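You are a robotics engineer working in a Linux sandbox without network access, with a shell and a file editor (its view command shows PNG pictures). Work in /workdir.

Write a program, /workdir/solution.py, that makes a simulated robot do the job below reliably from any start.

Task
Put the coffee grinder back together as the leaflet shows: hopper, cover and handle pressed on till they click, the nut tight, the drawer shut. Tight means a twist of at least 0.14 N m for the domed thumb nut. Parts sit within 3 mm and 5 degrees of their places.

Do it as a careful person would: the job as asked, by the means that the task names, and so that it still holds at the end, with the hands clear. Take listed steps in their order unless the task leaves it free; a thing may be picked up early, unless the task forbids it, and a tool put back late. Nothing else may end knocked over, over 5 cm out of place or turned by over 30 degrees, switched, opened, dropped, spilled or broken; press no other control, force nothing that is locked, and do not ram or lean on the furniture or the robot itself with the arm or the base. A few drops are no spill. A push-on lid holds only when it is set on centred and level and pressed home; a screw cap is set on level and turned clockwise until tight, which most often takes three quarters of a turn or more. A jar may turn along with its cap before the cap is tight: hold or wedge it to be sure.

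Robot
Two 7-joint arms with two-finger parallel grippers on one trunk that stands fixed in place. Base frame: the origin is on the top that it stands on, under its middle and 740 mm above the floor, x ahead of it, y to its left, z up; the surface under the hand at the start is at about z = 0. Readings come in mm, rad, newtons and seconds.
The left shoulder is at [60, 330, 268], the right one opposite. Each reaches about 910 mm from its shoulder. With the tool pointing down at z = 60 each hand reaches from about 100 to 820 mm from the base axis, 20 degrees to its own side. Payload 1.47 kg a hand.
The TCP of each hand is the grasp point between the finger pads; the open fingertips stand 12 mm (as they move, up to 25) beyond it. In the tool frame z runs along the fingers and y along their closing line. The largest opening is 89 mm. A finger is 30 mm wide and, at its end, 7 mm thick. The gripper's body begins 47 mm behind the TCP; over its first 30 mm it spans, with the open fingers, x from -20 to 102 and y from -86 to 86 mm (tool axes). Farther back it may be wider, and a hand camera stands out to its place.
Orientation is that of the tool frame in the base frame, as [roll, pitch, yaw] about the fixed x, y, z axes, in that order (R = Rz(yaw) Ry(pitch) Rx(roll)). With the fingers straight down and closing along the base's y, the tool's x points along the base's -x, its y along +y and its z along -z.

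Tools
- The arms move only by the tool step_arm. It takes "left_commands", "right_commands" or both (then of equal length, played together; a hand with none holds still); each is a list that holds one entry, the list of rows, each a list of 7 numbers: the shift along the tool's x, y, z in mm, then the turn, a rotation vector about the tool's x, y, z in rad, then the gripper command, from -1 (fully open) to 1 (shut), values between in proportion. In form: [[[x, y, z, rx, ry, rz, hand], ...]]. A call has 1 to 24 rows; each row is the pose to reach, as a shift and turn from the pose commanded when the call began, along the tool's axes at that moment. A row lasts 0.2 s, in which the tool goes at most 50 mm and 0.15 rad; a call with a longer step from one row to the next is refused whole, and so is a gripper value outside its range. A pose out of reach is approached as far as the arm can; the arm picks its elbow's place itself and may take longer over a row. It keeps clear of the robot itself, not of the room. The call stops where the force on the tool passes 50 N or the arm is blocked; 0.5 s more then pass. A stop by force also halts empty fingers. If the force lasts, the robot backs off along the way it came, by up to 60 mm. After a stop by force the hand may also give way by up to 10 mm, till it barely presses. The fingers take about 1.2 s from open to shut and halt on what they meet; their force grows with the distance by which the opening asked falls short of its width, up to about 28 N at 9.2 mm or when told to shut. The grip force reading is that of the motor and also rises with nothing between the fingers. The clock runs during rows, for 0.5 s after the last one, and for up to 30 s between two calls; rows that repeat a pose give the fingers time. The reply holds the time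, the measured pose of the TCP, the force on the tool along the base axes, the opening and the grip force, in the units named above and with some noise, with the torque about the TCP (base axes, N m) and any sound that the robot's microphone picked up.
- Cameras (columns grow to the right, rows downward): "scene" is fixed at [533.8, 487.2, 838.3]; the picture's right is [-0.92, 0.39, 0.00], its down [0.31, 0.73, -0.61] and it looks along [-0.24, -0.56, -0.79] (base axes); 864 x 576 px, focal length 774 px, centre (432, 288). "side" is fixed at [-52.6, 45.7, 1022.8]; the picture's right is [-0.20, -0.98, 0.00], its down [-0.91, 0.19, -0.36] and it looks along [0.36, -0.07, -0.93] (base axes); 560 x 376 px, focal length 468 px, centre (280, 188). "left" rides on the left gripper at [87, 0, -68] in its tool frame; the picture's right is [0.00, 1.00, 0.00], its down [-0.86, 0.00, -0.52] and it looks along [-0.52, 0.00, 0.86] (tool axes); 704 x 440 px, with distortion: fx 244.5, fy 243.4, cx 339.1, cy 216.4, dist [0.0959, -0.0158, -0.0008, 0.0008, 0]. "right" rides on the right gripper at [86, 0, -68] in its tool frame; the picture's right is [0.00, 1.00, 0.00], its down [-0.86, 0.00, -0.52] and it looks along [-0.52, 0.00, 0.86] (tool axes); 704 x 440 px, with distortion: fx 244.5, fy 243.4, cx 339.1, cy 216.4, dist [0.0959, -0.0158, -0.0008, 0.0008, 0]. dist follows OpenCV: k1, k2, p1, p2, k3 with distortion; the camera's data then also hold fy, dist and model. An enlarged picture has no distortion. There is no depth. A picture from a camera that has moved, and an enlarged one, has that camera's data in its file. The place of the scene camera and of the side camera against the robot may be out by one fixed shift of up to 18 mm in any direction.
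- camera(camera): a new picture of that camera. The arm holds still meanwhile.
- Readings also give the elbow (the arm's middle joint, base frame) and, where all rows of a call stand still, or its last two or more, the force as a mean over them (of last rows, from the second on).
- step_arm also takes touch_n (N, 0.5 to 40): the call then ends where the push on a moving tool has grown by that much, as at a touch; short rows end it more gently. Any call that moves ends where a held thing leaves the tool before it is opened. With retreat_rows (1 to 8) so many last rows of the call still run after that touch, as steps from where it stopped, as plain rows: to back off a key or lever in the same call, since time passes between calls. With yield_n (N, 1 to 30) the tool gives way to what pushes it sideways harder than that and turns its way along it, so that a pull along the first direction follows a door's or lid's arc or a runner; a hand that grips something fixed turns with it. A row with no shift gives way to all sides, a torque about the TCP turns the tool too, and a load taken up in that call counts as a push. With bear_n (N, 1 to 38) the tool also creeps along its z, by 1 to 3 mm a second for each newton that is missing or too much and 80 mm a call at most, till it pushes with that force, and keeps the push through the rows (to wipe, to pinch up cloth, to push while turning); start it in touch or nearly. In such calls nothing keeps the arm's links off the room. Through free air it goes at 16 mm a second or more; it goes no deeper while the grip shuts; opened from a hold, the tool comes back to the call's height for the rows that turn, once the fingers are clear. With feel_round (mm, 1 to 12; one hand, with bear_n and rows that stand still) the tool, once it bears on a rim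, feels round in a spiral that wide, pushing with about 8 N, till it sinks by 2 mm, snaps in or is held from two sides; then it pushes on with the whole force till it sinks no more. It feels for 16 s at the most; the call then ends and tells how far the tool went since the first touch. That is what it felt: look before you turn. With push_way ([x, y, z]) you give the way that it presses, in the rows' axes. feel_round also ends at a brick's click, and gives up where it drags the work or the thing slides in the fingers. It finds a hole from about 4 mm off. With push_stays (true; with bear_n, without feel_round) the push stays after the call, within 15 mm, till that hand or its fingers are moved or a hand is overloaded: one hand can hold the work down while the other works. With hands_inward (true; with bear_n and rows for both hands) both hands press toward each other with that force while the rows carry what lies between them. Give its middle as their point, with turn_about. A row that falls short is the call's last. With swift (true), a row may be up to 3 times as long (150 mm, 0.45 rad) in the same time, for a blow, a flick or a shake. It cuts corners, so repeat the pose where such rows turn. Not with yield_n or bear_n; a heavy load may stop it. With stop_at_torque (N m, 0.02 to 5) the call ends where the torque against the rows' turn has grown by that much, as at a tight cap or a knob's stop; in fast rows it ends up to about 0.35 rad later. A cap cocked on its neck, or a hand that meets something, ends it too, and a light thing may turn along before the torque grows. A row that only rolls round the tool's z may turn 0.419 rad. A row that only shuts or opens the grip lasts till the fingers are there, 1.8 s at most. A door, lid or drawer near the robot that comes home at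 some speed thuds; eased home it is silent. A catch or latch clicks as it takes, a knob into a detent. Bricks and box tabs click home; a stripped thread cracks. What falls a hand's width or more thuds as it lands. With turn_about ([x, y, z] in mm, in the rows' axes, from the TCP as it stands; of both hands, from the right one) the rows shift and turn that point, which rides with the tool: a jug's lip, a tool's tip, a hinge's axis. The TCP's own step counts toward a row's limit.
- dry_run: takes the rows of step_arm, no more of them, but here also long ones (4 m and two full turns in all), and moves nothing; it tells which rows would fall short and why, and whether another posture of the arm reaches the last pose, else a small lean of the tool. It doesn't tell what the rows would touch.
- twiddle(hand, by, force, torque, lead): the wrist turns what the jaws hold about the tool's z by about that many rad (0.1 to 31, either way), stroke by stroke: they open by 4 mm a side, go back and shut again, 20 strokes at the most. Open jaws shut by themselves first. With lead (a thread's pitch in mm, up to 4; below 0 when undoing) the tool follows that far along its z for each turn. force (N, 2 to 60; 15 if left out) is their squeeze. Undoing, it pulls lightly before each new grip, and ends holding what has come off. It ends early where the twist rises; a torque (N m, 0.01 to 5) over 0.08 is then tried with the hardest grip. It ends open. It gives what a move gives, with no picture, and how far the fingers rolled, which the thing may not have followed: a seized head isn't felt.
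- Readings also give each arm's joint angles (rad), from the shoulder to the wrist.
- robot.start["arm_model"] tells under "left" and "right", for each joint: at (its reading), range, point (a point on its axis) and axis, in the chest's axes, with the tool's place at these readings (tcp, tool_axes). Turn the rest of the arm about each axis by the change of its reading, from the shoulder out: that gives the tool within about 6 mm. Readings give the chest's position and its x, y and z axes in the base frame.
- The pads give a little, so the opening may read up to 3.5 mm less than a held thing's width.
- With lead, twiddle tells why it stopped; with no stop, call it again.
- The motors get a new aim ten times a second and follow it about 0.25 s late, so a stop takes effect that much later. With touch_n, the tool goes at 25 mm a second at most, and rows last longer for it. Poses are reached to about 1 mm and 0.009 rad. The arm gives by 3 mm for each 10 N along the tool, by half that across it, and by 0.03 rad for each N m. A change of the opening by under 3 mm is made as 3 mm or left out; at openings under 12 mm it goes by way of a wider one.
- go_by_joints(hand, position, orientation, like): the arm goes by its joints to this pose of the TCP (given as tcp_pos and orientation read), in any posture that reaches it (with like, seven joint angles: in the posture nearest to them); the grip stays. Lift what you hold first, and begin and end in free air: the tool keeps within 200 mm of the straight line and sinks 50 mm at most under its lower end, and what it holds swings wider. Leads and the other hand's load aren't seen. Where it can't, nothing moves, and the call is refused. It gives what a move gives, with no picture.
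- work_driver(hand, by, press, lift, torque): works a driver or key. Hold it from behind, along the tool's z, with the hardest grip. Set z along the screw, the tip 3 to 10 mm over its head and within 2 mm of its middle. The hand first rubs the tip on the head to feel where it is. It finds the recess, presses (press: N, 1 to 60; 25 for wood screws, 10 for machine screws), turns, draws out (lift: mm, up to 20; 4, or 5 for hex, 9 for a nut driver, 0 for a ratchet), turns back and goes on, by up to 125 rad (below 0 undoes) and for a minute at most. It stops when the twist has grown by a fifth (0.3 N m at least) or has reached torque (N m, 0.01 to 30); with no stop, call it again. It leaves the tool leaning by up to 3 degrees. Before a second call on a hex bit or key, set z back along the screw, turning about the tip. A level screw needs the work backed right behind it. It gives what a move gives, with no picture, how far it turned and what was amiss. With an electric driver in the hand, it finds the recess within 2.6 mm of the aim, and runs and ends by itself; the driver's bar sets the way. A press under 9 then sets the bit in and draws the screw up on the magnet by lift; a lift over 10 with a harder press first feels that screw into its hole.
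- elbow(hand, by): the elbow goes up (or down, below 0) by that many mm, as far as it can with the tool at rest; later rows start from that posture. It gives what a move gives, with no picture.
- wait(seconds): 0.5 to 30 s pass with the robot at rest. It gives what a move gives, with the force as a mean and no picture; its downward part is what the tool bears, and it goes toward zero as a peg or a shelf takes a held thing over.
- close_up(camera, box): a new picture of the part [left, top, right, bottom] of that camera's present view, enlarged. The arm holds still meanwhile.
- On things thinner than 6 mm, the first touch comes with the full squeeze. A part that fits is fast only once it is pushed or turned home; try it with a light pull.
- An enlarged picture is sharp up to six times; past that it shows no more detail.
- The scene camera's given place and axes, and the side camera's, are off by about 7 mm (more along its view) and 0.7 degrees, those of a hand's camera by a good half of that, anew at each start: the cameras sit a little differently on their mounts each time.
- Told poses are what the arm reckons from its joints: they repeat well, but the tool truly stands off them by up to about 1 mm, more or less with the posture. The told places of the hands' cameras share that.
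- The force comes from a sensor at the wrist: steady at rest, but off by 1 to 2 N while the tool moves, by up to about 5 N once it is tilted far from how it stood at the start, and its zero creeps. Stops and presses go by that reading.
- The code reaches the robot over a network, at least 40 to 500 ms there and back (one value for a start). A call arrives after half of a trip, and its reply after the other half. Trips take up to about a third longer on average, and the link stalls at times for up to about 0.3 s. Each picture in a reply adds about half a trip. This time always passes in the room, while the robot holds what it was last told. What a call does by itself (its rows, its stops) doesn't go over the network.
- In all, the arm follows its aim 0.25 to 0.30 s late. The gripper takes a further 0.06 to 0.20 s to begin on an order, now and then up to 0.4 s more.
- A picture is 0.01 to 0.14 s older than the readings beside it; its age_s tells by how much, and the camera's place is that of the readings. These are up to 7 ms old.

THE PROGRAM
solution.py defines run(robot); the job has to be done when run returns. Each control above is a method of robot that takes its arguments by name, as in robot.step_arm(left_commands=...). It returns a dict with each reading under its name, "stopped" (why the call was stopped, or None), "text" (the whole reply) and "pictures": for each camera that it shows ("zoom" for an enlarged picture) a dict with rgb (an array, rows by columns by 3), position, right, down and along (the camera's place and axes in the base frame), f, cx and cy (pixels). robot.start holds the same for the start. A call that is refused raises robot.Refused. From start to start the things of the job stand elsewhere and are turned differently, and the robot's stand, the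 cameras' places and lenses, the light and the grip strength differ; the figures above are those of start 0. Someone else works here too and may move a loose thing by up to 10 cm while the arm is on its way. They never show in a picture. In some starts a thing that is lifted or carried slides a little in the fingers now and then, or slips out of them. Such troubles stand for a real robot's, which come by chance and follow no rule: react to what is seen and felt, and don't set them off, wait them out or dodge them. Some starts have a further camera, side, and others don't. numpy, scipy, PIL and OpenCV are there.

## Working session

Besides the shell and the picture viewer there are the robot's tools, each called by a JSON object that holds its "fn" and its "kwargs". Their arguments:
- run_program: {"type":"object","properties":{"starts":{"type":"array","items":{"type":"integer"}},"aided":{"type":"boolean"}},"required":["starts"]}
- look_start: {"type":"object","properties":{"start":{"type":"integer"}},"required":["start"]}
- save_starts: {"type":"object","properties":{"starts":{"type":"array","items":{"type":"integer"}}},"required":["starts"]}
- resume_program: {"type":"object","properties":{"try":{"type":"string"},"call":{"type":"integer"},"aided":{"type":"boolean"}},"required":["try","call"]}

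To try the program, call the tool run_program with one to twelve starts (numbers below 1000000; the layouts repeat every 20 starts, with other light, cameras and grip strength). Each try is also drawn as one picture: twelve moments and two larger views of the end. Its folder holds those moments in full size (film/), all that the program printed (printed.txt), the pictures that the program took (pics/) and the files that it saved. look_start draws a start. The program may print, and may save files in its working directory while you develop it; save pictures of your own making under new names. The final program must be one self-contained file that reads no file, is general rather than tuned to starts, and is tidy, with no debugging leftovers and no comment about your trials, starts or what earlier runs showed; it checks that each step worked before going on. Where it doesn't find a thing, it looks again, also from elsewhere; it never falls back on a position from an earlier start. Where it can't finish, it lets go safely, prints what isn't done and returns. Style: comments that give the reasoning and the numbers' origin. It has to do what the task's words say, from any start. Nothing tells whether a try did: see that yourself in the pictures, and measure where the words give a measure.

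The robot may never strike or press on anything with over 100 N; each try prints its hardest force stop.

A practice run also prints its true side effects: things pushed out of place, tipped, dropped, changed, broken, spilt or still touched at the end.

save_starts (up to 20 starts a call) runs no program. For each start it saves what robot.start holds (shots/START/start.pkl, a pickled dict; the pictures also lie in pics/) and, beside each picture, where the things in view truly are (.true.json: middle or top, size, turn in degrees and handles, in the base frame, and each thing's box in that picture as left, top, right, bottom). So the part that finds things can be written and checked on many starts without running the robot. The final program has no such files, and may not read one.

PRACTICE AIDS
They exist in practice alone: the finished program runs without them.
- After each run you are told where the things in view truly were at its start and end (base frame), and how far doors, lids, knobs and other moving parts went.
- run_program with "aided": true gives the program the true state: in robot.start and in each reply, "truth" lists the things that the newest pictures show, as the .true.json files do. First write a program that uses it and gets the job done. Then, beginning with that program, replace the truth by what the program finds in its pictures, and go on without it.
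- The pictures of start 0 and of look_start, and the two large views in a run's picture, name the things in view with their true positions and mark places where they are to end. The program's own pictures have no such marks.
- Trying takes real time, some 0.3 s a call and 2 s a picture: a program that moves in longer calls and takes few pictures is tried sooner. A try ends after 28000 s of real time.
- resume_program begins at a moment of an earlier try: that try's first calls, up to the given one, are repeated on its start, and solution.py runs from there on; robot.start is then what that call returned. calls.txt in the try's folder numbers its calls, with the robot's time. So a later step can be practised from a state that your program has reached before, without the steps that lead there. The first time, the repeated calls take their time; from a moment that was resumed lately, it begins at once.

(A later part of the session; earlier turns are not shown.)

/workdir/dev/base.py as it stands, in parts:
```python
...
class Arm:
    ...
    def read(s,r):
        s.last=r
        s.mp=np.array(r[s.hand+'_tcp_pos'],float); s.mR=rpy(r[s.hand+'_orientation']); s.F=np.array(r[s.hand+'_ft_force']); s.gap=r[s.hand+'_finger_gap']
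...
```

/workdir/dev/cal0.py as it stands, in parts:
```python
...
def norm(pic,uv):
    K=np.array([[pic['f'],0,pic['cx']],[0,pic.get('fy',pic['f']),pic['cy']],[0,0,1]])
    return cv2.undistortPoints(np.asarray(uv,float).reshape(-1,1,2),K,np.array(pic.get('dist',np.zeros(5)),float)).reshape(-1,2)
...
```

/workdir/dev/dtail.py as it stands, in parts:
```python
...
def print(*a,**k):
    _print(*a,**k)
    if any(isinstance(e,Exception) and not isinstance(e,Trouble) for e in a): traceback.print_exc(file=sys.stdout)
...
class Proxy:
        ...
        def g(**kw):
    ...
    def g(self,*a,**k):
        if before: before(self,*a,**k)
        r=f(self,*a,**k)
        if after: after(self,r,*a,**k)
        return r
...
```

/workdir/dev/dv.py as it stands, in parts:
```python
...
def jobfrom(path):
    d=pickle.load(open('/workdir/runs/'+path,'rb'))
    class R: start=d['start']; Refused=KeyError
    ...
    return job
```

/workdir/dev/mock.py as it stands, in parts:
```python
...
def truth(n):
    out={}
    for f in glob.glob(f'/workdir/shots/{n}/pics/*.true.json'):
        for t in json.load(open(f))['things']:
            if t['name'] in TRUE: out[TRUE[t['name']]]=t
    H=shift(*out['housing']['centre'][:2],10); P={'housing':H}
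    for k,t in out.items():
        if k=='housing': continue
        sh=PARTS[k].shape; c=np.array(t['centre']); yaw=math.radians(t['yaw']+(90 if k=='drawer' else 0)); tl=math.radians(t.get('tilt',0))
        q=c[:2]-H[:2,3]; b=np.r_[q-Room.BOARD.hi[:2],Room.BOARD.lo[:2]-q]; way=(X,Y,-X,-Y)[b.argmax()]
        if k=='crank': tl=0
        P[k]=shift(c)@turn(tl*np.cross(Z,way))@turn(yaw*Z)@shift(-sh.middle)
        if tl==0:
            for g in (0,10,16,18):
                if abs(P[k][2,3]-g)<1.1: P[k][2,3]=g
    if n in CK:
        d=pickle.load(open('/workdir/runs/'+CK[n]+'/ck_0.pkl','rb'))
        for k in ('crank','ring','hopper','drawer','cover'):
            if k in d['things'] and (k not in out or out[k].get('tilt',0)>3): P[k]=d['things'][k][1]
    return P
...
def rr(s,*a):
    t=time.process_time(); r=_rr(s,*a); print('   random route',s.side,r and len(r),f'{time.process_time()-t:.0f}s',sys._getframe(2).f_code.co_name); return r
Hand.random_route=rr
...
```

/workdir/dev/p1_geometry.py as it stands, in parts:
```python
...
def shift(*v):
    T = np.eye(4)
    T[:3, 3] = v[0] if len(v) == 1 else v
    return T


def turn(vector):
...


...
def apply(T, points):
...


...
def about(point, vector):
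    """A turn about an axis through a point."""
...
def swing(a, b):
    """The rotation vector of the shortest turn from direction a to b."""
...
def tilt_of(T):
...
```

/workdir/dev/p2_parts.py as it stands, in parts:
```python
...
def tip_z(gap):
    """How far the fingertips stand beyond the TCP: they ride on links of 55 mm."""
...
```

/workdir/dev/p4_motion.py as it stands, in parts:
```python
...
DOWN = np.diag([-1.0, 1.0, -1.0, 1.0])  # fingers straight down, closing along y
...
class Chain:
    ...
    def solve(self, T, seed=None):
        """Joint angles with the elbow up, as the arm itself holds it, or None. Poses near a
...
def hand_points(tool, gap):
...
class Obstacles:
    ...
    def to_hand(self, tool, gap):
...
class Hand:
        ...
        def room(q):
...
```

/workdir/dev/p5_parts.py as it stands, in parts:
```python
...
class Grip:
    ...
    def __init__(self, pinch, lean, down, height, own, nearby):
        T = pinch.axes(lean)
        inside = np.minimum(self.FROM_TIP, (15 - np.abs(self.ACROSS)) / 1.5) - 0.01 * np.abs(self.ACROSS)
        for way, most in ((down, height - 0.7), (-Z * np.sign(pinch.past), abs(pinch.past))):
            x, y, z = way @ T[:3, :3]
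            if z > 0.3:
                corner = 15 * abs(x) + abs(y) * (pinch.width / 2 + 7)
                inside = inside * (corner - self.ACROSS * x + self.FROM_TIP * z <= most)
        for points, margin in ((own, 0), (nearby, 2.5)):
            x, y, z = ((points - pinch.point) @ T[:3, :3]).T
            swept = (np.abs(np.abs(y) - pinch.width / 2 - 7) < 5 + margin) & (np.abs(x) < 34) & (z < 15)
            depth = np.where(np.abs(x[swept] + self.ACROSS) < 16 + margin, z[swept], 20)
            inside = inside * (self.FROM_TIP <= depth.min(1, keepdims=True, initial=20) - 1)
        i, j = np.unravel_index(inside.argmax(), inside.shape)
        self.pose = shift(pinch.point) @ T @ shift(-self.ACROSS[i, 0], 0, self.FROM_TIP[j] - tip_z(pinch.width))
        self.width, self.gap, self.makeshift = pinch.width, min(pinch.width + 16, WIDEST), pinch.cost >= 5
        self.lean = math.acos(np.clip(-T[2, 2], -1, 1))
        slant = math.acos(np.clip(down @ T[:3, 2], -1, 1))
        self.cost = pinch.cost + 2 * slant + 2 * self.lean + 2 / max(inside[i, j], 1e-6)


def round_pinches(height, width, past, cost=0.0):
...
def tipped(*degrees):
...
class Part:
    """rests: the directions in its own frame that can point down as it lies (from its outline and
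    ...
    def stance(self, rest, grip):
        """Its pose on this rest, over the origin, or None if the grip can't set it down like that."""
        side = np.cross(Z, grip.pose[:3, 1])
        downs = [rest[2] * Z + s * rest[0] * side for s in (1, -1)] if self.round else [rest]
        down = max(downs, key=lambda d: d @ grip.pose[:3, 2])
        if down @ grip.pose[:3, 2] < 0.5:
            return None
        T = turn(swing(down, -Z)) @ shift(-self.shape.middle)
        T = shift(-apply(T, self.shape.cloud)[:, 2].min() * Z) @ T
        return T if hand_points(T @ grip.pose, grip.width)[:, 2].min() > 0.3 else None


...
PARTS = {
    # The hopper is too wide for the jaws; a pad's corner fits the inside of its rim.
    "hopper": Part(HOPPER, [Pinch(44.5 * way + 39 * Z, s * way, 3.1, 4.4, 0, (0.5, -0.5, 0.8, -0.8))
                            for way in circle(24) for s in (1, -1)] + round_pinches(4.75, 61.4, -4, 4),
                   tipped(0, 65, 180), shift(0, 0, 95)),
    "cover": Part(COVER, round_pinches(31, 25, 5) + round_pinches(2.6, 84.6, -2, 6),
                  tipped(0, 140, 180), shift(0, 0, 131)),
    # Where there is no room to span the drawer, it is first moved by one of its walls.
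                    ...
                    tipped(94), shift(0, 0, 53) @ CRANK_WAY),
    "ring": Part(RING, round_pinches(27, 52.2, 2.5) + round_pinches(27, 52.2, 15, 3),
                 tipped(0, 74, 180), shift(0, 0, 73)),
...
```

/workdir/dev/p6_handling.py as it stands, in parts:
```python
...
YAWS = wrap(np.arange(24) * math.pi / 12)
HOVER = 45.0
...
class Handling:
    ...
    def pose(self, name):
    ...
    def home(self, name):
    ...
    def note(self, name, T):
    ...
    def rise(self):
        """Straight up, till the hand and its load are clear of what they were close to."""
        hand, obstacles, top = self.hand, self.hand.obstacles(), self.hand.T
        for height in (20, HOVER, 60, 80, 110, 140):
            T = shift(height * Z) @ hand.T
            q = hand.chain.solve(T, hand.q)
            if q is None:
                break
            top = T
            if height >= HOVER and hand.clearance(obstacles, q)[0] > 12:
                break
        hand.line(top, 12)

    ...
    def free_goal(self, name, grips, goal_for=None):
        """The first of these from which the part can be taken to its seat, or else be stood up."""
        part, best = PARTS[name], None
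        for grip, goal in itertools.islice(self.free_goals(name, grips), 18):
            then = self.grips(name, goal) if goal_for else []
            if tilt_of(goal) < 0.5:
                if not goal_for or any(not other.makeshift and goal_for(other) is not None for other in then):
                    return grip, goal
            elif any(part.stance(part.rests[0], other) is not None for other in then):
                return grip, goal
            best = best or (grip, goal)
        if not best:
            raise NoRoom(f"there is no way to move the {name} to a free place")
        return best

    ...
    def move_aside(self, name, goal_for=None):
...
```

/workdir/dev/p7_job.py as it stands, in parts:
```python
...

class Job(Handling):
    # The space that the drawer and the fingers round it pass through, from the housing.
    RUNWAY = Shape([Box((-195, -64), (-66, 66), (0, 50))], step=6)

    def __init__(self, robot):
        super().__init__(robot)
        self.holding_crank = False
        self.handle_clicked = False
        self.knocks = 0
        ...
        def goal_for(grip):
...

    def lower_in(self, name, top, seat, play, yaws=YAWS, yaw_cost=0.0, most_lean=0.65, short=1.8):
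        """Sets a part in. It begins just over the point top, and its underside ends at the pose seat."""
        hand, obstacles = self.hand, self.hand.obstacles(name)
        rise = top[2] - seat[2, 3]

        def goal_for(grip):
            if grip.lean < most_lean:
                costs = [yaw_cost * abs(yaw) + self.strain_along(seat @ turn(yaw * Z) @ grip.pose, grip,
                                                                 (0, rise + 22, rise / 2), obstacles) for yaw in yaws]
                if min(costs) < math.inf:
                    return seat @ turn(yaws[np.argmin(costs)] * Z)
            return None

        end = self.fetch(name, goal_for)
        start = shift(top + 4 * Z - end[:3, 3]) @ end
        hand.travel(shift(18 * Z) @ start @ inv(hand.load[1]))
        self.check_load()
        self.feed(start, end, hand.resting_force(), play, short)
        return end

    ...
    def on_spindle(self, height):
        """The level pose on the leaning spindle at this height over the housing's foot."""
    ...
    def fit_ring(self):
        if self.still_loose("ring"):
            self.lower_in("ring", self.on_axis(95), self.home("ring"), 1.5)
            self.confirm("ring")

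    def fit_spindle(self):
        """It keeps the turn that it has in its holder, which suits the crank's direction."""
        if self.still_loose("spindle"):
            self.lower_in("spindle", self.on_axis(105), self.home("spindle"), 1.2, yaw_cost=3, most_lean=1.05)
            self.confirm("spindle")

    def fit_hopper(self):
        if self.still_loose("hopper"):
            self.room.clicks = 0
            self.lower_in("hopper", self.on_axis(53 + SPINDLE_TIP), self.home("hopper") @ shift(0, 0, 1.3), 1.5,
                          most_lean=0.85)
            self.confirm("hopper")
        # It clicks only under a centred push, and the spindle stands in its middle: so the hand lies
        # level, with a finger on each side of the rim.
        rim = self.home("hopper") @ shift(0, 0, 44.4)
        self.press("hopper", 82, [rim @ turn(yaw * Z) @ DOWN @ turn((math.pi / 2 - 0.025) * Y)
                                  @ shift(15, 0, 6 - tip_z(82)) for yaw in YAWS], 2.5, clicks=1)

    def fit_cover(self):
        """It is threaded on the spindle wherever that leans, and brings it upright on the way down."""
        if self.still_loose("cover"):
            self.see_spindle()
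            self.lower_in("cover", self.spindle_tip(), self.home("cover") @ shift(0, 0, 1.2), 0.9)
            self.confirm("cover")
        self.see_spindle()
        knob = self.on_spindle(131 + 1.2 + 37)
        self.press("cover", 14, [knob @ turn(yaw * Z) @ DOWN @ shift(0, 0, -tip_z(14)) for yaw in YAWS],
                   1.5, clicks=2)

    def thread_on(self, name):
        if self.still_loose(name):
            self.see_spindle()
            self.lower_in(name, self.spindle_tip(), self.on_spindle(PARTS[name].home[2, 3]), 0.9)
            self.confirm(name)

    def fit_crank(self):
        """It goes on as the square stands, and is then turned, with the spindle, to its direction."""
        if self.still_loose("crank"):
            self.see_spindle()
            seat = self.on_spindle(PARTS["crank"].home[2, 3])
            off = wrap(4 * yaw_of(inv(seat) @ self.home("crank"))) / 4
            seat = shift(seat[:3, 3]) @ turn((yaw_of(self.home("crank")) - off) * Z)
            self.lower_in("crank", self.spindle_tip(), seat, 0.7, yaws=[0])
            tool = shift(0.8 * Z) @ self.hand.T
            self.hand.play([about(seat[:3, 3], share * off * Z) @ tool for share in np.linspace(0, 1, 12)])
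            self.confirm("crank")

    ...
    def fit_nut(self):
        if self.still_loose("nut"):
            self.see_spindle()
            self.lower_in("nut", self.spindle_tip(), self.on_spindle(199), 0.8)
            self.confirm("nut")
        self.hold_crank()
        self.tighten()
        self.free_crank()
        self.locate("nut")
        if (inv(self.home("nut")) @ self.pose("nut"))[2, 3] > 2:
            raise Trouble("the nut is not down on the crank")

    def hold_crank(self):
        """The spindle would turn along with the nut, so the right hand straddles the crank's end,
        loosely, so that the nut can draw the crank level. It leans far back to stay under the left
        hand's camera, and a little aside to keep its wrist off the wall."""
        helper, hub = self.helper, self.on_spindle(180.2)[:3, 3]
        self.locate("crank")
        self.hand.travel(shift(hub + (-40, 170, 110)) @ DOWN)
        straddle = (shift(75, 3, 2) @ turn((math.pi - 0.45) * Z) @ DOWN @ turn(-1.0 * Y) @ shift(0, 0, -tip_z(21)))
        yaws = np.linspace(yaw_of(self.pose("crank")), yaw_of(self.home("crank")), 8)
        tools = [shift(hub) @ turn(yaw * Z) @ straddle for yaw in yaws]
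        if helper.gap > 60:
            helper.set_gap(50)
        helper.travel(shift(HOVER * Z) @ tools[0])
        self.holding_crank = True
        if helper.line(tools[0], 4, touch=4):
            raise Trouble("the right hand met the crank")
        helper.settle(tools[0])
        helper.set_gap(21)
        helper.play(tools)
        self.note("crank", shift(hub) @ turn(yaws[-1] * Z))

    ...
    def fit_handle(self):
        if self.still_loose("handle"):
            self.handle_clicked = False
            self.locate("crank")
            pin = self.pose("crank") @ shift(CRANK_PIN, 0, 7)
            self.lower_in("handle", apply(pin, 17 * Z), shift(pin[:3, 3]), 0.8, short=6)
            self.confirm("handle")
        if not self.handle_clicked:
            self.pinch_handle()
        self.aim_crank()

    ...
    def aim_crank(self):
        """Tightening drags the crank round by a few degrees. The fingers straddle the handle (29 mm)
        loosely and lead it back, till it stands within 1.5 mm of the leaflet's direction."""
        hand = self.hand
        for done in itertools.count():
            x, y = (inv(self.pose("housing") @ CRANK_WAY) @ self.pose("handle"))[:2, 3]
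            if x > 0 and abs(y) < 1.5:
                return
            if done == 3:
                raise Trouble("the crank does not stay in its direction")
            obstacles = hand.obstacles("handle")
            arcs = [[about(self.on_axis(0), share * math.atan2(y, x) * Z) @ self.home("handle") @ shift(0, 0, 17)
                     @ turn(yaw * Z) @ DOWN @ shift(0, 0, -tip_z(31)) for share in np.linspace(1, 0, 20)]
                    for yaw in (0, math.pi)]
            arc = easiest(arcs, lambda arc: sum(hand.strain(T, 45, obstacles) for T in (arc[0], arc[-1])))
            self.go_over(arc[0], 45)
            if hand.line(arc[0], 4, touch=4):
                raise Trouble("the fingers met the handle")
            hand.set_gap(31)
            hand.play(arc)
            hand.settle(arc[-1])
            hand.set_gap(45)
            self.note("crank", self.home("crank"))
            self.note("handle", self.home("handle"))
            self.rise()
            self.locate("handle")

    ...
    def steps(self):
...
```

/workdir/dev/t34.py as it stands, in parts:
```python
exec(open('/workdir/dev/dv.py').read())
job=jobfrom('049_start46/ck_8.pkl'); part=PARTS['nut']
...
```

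```bash
cd /workdir; cat > dev/t35.py <<'E'
"""regrip planning from every rest: t35.py part..."""
exec(open('/workdir/dev/dv.py').read())
ORDER=['drawer','ring','spindle','hopper','cover','collar','washer','crank','nut','handle']
EXTRA={'nut':tipped(161)}
class Done(Exception): pass
def noisy(T,name,rng):
    m=apply(T,PARTS[name].shape.middle)
    if tilt_of(T)<0.05: return shift(*rng.normal(0,1,2),0)@T
    return shift(*rng.normal(0,1.5,2),rng.normal(0,0.4))@about(m,rng.normal(0,[0.015,0.015,0.06]))@T
for name in sys.argv[2:]:
    part=PARTS[name]
    for r,down in enumerate(part.rests[1:]+[np.array(e) for e in EXTRA.get(name,[])]):
        for yaw in (0.3,1.9,3.4,5.0):
            rng=np.random.default_rng(r); job=jobfrom(sys.argv[1]+'/ck_0.pkl'); t=time.process_time()
            for k in ORDER[:ORDER.index(name)]: job.note(k,job.home(k))
            for k in ORDER[ORDER.index(name)+1:]:
                if k in job.things and k!='spindle' and norm(job.pose(k)[:2,3]-job.room.bench[:2,3]-(-135,-70))<130: del job.things[k]
            T=turn(yaw*Z)@turn(swing(down,-Z))@shift(-part.shape.middle); T=job.room.bench@shift(-135,-70,-apply(T,part.shape.cloud)[:,2].min())@T
            job.note(name,noisy(T,name,rng)); path=[]
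            def pick(n,g): path.append(f'l{g.lean:.1f}c{g.cost:.0f}')
            def put(goal): path.append(f'->t{math.degrees(tilt_of(goal)):.0f}'); job.note(name,noisy(goal,name,rng))
            def trav(T): raise Done
            job.pick=pick; job.put_down=put; job.locate=lambda n:None; job.see_spindle=lambda:None; job.hand.travel=trav; job.hand.load=(part.shape,np.eye(4))
            job.move_aside=lambda n,g=None: Handling.move_aside(job,n,g)
            step=dict(zip(ORDER,[s for _,s in job.steps()[1:]]))[name]
            try: step(); res='?'
            except Done: res='ok'
            except Trouble as e: res='FAIL '+str(e)
            print(name,f't{math.degrees(tilt_of(T)):.0f}',down.round(1),'yaw',yaw,res,*path,f'{time.process_time()-t:.0f}s',flush=True)
E
python3 - <<'E'
def sub(p,a,b):
    s=open(p).read(); assert s.count(a)==1,(p,a,s.count(a)); open(p,'w').write(s.replace(a,b))
sub('dev/p5_parts.py','            if z > 0.3:\n','            if z > -0.1:\n')
p='dev/p7_job.py'
sub(p,'''    def lower_in(self, name, top, seat, play, yaws=YAWS, yaw_cost=0.0, most_lean=0.65, short=1.8):
        """Sets a part in. It begins just over the point top, and its underside ends at the pose seat."""
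''','''    def lower_in(self, name, top, seat, play, short, most_lean=0.65, yaws=YAWS, yaw_cost=0.0):
        """Sets a part in. It begins just over the point top, and its underside ends at the pose seat, or
        up to short mm above it: half the way to the lowest ledge on which it could catch."""
''')
sub(p,'self.home("ring"), 1.5)','self.home("ring"), 1.5, 6)')
sub(p,'self.home("spindle"), 1.2, yaw_cost=3, most_lean=1.05)','self.home("spindle"), 1.2, 4, 1.05, yaw_cost=3)')
sub(p,'''shift(0, 0, 1.3), 1.5,
                          most_lean=0.85)''','''shift(0, 0, 1.3), 1.5, 4, 0.85)''')
sub(p,'shift(0, 0, 1.2), 0.9)','shift(0, 0, 1.2), 0.9, 2.2)')
sub(p,'self.on_spindle(PARTS[name].home[2, 3]), 0.9)','self.on_spindle(PARTS[name].home[2, 3]), 0.9, 2.8, LEVEL)')
sub(p,'seat, 0.7, yaws=[0])','seat, 0.7, 2.5, yaws=[0])')
sub(p,'self.on_spindle(199), 0.8)','self.on_spindle(199), 0.8, 3, LEVEL)')
sub(p,'0.8, short=6)','0.8, 6, LEVEL)')
sub(p,'''class Job(Handling):''','''# High up on the spindle the hand may lie level. So a small part that lies on its side needs no new grip.
LEVEL = 1.65


class Job(Handling):''')
sub(p,'straddle = (shift(75, 3, 2) @ turn((math.pi - 0.45) * Z) @ DOWN @ turn(-1.0 * Y) @ shift(0, 0, -tip_z(21)))','straddle = shift(75, 0.5, 2) @ turn((math.pi - 0.45) * Z) @ DOWN @ turn(-1.0 * Y) @ shift(0, 0, -tip_z(21))')
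sub(p,'''@ turn(yaw * Z) @ DOWN @ shift(0, 0, -tip_z(31)) for share in np.linspace(1, 0, 20)]
                    for yaw in (0, math.pi)]
''','''@ turn(yaw * Z) @ DOWN @ turn(lean * Y) @ shift(0, 0, -tip_z(31))
                     for share in np.linspace(1, 0, 20)]
                    for yaw in np.add.outer((0, math.pi), (0, -0.3, 0.3)).ravel() for lean in (0, -0.3, 0.3)]
''')
sub('dev/p6_handling.py','''        """Straight up, till the hand and its load are clear of what they were close to."""
        hand, obstacles, top = self.hand, self.hand.obstacles(), self.hand.T
        for height in (20, HOVER, 60, 80, 110, 140):
            T = shift(height * Z) @ hand.T
            q = hand.chain.solve(T, hand.q)
            if q is None:
                break
            top = T
''','''        """Straight up, till the hand and its load are clear of what they were close to, but not
        into anything that overhangs the hand."""
        hand, obstacles, top = self.hand, self.hand.obstacles(), self.hand.T
        least = min(obstacles.to_hand(shift(HOVER * Z) @ hand.T, hand.gap) - 1.5, 4)
        for height in (20, *np.arange(HOVER, 142, 12)):
            T = shift(height * Z) @ hand.T
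            q = hand.chain.solve(T, hand.q)
            if q is None or height > HOVER and obstacles.to_hand(T, hand.gap) < least:
                break
            top = T
''')
E
export OMP_NUM_THREADS=1 OPENBLAS_NUM_THREADS=1
(timeout 560 python3 dev/t35.py 049_start46 nut collar handle spindle > v/r1.txt 2>&1 &  timeout 560 python3 dev/t35.py 049_start46 ring crank cover hopper drawer > v/r2.txt 2>&1; wait); cat v/r1.txt v/r2.txt | cut -c1-150
```

```text
nut t90 [ 1.  0. -0.] yaw 0.3 ok l1.6c5 1s
nut t90 [ 1.  0. -0.] yaw 1.9 ok l1.4c5 0s
nut t90 [ 1.  0. -0.] yaw 3.4 ok l1.6c5 1s
nut t90 [ 1.  0. -0.] yaw 5.0 ok l1.4c5 0s
nut t115 [0.9 0.  0.4] yaw 0.3 FAIL there is no good grip on the nut l2.0c5 ->t115 l2.0c4 ->t115 l2.0c5 ->t115 l2.0c5 ->t115 35s
nut t115 [0.9 0.  0.4] yaw 1.9 FAIL there is no good grip on the nut l1.8c5 ->t115 l2.0c4 ->t115 l2.0c5 ->t115 l2.0c5 ->t115 34s
nut t115 [0.9 0.  0.4] yaw 3.4 FAIL there is no good grip on the nut l1.8c5 ->t115 l2.0c5 ->t115 l2.0c5 ->t115 l2.0c5 ->t115 34s
nut t115 [0.9 0.  0.4] yaw 5.0 ok l1.6c6 0s
nut t174 [0.1 0.  1. ] yaw 0.3 FAIL there is no good grip on the nut l3.0c7 ->t174 l2.2c8 ->t115 l2.0c5 ->t115 l2.0c5 ->t115 74s
nut t174 [0.1 0.  1. ] yaw 1.9 ok l3.0c7 ->t174 l2.2c8 ->t115 l1.6c8 67s
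nut t174 [0.1 0.  1. ] yaw 3.4 FAIL there is no good grip on the nut l2.2c10 ->t115 l2.0c5 ->t115 l2.0c5 ->t115 l2.0c5 ->t115 36s
nut t174 [0.1 0.  1. ] yaw 5.0 FAIL there is no good grip on the nut l3.0c7 ->t174 l2.2c8 ->t115 l2.0c5 ->t115 l2.0c5 ->t115 79s
nut t161 [0.3 0.  0.9] yaw 0.3 FAIL there is no good grip on the nut l3.0c7 ->t174 l2.2c8 ->t115 l2.0c5 ->t115 l2.0c5 ->t115 74s
nut t161 [0.3 0.  0.9] yaw 1.9 FAIL there is no good grip on the nut l2.2c8 ->t115 l2.0c5 ->t115 l2.0c5 ->t115 l2.0c5 ->t115 39s
nut t161 [0.3 0.  0.9] yaw 3.4 ok l2.2c9 ->t115 l2.0c5 ->t115 l1.6c11 20s
nut t161 [0.3 0.  0.9] yaw 5.0 ok l2.2c6 ->t115 l2.0c5 ->t115 l1.6c11 19s
collar t90 [ 1.  0. -0.] yaw 0.3 ok l1.6c5 1s
collar t90 [ 1.  0. -0.] yaw 1.9 ok l1.6c5 1s
collar t90 [ 1.  0. -0.] yaw 3.4 ok l1.6c5 1s
collar t90 [ 1.  0. -0.] yaw 5.0 ok l1.2c5 1s
handle t76 [ 1.   0.  -0.2] yaw 0.3 ok l1.4c4 1s
handle t76 [ 1.   0.  -0.2] yaw 1.9 ok l1.2c4 1s
handle t76 [ 1.   0.  -0.2] yaw 3.4 ok l1.2c4 1s
handle t76 [ 1.   0.  -0.2] yaw 5.0 ok l1.0c3 1s
handle t116 [0.9 0.  0.4] yaw 0.3 ok l2.0c5 ->t116 l1.4c8 13s
handle t116 [0.9 0.  0.4] yaw 1.9 ok l2.2c6 ->t76 l1.2c4 3s
handle t116 [0.9 0.  0.4] yaw 3.4 ok l2.2c8 ->t76 l1.2c4 3s
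handle t116 [0.9 0.  0.4] yaw 5.0 ok l1.6c5 1s
ring t74 [ 1.   0.  -0.3] yaw 0.3 ok l1.2c5 ->t74 l1.0c7 ->t0 l0.0c2 17s
ring t74 [ 1.   0.  -0.3] yaw 1.9 ok l0.8c7 ->t0 l0.0c1 15s
ring t74 [ 1.   0.  -0.3] yaw 3.4 ok l1.0c6 ->t0 l0.0c1 15s
ring t74 [ 1.   0.  -0.3] yaw 5.0 ok l0.8c5 ->t0 l0.0c1 15s
ring t180 [0. 0. 1.] yaw 0.3 FAIL there is no good grip on the ring l3.0c7 ->t180 l3.0c7 ->t180 l3.0c7 ->t180 l3.0c7 ->t180 249s
```

```bash
cd /workdir; python3 - <<'E'
def sub(p,a,b):
    s=open(p).read(); assert s.count(a)==1,(p,a,s.count(a)); open(p,'w').write(s.replace(a,b))
p='dev/p5_parts.py'
sub(p,'''        """Its pose on this rest, over the origin, or None if the grip can't set it down like that."""''',
'''        """Its pose on this rest, over the origin, or None if the grip can't set it down like that.
        Where a fingertip reaches the ground first, the part may be let go up to 5 mm above it."""''')
sub(p,'''        return T if hand_points(T @ grip.pose, grip.width)[:, 2].min() > 0.3 else None
''','''        short = max(0.5 - hand_points(T @ grip.pose, grip.width)[:, 2].min(), 0)
        return shift(short * Z) @ T if short < 5 else None
''')
sub(p,'''round_pinches(27, 52.2, 2.5) + round_pinches(27, 52.2, 15, 3),''','''round_pinches(27, 52.2, 2.5) + round_pinches(27, 52.2, 15, 3) + round_pinches(9, 41, 50, 5),''')
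sub(p,'''                  tipped(0, 140, 180), shift(0, 0, 131)),''','''                  tipped(0, 50, 140, 180), shift(0, 0, 131)),''')
sub(p,'''    "cover": Part(''','''    # Let go at 50 degrees, an overturned cover settles on its underside.
    "cover": Part(''')
p='dev/p6_handling.py'
sub(p,'''            if tilt_of(goal) < 0.5:
                if not goal_for or any(not other.makeshift and goal_for(other) is not None for other in then):
                    return grip, goal
            elif any(part.stance(part.rests[0], other) is not None for other in then):
                return grip, goal
''','''            if (not goal_for or any(not other.makeshift and goal_for(other) is not None for other in then)
                    or tilt_of(goal) > 0.5 and any(part.stance(part.rests[0], other) is not None for other in then)):
                return grip, goal
''')
E
sed -i 's/for yaw in (0.3,1.9,3.4,5.0):/for yaw in (0.3,3.4,5.0):/' dev/t35.py
export OMP_NUM_THREADS=1 OPENBLAS_NUM_THREADS=1
(timeout 570 python3 dev/t35.py 049_start46 nut spindle crank handle > v/r1.txt 2>&1 &  timeout 570 python3 dev/t35.py 049_start46 ring cover > v/r2.txt 2>&1; wait); cat v/r1.txt v/r2.txt | cut -c1-150
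```

```text
nut t90 [ 1.  0. -0.] yaw 0.3 ok l1.6c5 1s
nut t90 [ 1.  0. -0.] yaw 3.4 ok l1.6c5 1s
nut t90 [ 1.  0. -0.] yaw 5.0 ok l1.4c5 1s
nut t115 [0.9 0.  0.4] yaw 0.3 ok l2.0c5 ->t115 l1.6c8 3s
nut t115 [0.9 0.  0.4] yaw 3.4 ok l1.8c5 ->t90 l1.6c4 3s
nut t115 [0.9 0.  0.4] yaw 5.0 ok l1.6c6 1s
nut t174 [0.1 0.  1. ] yaw 0.3 ok l2.6c7 ->t115 l1.6c6 8s
nut t174 [0.1 0.  1. ] yaw 3.4 ok l2.6c7 ->t115 l1.6c6 9s
nut t174 [0.1 0.  1. ] yaw 5.0 ok l2.6c7 ->t115 l1.6c6 9s
nut t161 [0.3 0.  0.9] yaw 0.3 ok l2.6c6 ->t115 l1.6c6 6s
nut t161 [0.3 0.  0.9] yaw 3.4 ok l2.6c7 ->t115 l1.6c6 6s
nut t161 [0.3 0.  0.9] yaw 5.0 ok l2.2c6 ->t115 l1.8c5 ->t90 l1.6c4 6s
crank t90 [0.1 1.  0. ] yaw 0.3 FAIL there is no good grip on the crank l1.4c7 ->t90 l1.6c8 ->t90 l1.6c8 ->t90 l1.6c8 ->t90 18s
crank t90 [0.1 1.  0. ] yaw 3.4 ok l1.0c10 ->t0 l0.0c6 5s
crank t90 [0.1 1.  0. ] yaw 5.0 FAIL there is no good grip on the crank l1.6c8 ->t90 l1.6c8 ->t90 l1.6c8 ->t90 l1.6c8 ->t90 18s
crank t90 [ 0.1 -1.   0. ] yaw 0.3 ok l1.0c10 ->t0 l0.0c1 4s
crank t90 [ 0.1 -1.   0. ] yaw 3.4 ok l1.6c9 ->t90 l0.8c11 ->t0 l0.0c1 9s
crank t90 [ 0.1 -1.   0. ] yaw 5.0 ok l1.6c8 ->t90 l0.8c11 ->t0 l0.0c1 8s
crank t173 [-0.1  0.   1. ] yaw 0.3 FAIL there is no good grip on the crank l3.0c7 ->t173 l3.0c7 ->t173 l3.0c7 ->t173 l3.0c7 ->t173 38s
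crank t173 [-0.1  0.   1. ] yaw 3.4 FAIL there is no good grip on the crank l3.0c7 ->t173 l3.0c7 ->t173 l3.0c7 ->t173 l3.0c7 ->t173 42s
crank t173 [-0.1  0.   1. ] yaw 5.0 FAIL there is no good grip on the crank l3.0c7 ->t173 l3.0c7 ->t173 l3.0c7 ->t173 l3.0c7 ->t173 43s
handle t76 [ 1.   0.  -0.2] yaw 0.3 ok l1.4c4 1s
handle t76 [ 1.   0.  -0.2] yaw 3.4 ok l1.2c4 1s
handle t76 [ 1.   0.  -0.2] yaw 5.0 ok l1.0c3 1s
handle t116 [0.9 0.  0.4] yaw 0.3 ok l2.0c5 ->t76 l1.2c4 4s
handle t116 [0.9 0.  0.4] yaw 3.4 ok l2.0c5 ->t76 l1.2c4 4s
handle t116 [0.9 0.  0.4] yaw 5.0 ok l1.6c5 1s
handle t168 [0.2 0.  1. ] yaw 0.3 ok l3.0c7 ->t116 l1.6c6 8s
handle t168 [0.2 0.  1. ] yaw 3.4 ok l2.6c7 ->t116 l1.6c6 9s
handle t168 [0.2 0.  1. ] yaw 5.0 ok l2.4c7 ->t116 l1.6c6 7s
ring t74 [ 1.   0.  -0.3] yaw 0.3 ok l1.2c5 ->t74 l1.0c7 ->t0 l0.0c2 24s
ring t74 [ 1.   0.  -0.3] yaw 3.4 ok l1.0c6 ->t0 l0.0c1 20s
ring t74 [ 1.   0.  -0.3] yaw 5.0 ok l0.8c5 ->t0 l0.0c1 19s
ring t180 [0. 0. 1.] yaw 0.3 FAIL there is no good grip on the ring l3.0c7 ->t180 l3.0c7 ->t180 l3.0c7 ->t180 l3.0c7 ->t180 421s
```

```bash
cd /workdir; ls dev; wc -l dev/p[1-7]*.py; ls runs | tail -20
```

```text
005_start15.pkl
006_start12.pkl
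b.sh
b34.pkl
base.py
cal0.py
dtail.py
dv.py
e1.py
e10.py
e11.py
e12.py
e13.py
e14.py
e15.py
e16.py
e17.py
e18.py
e19.py
e2.py
e3.py
e4.py
e5.py
e6.py
e7.py
e8.py
e9.py
ecommon.py
m13.pkl
meas.py
mk.sh
mock.py
mockall.sh
mocklib.py
mont.py
old
p1_geometry.py
p2_parts.py
p3_vision.py
p4_motion.py
p4b_search.py
p5_parts.py
p6_handling.py
p7_job.py
sh.sh
t1.py
t10.py
t11.py
t12.py
t13.py
t14.py
t15.py
t16.py
t17.py
t18.py
t19.py
t2.py
t20.py
t21.py
t22.py
t23.py
t24.py
t25.py
t26.py
t27.py
t28.py
t29.py
t3.py
t30.py
t31.py
t32.py
t33.py
t34.py
t35.py
t4.py
t5.py
t6.py
t7.py
t8.py
t9.py
t_pinch.py
x1.py
x2.py
   241 dev/p1_geometry.py
    70 dev/p2_parts.py
   226 dev/p3_vision.py
   488 dev/p4_motion.py
   126 dev/p4b_search.py
   117 dev/p5_parts.py
   437 dev/p6_handling.py
   511 dev/p7_job.py
  2216 total
040_start21
040_start27
040_start29
040_start30
040_start31
040_start36
041_start27
041_start29
042_start42
042_start47
043_start47
044_start0
045_start0
046_start51
046_start67
047_start44
047_start49
048_start44
049_start46
049_start64
```

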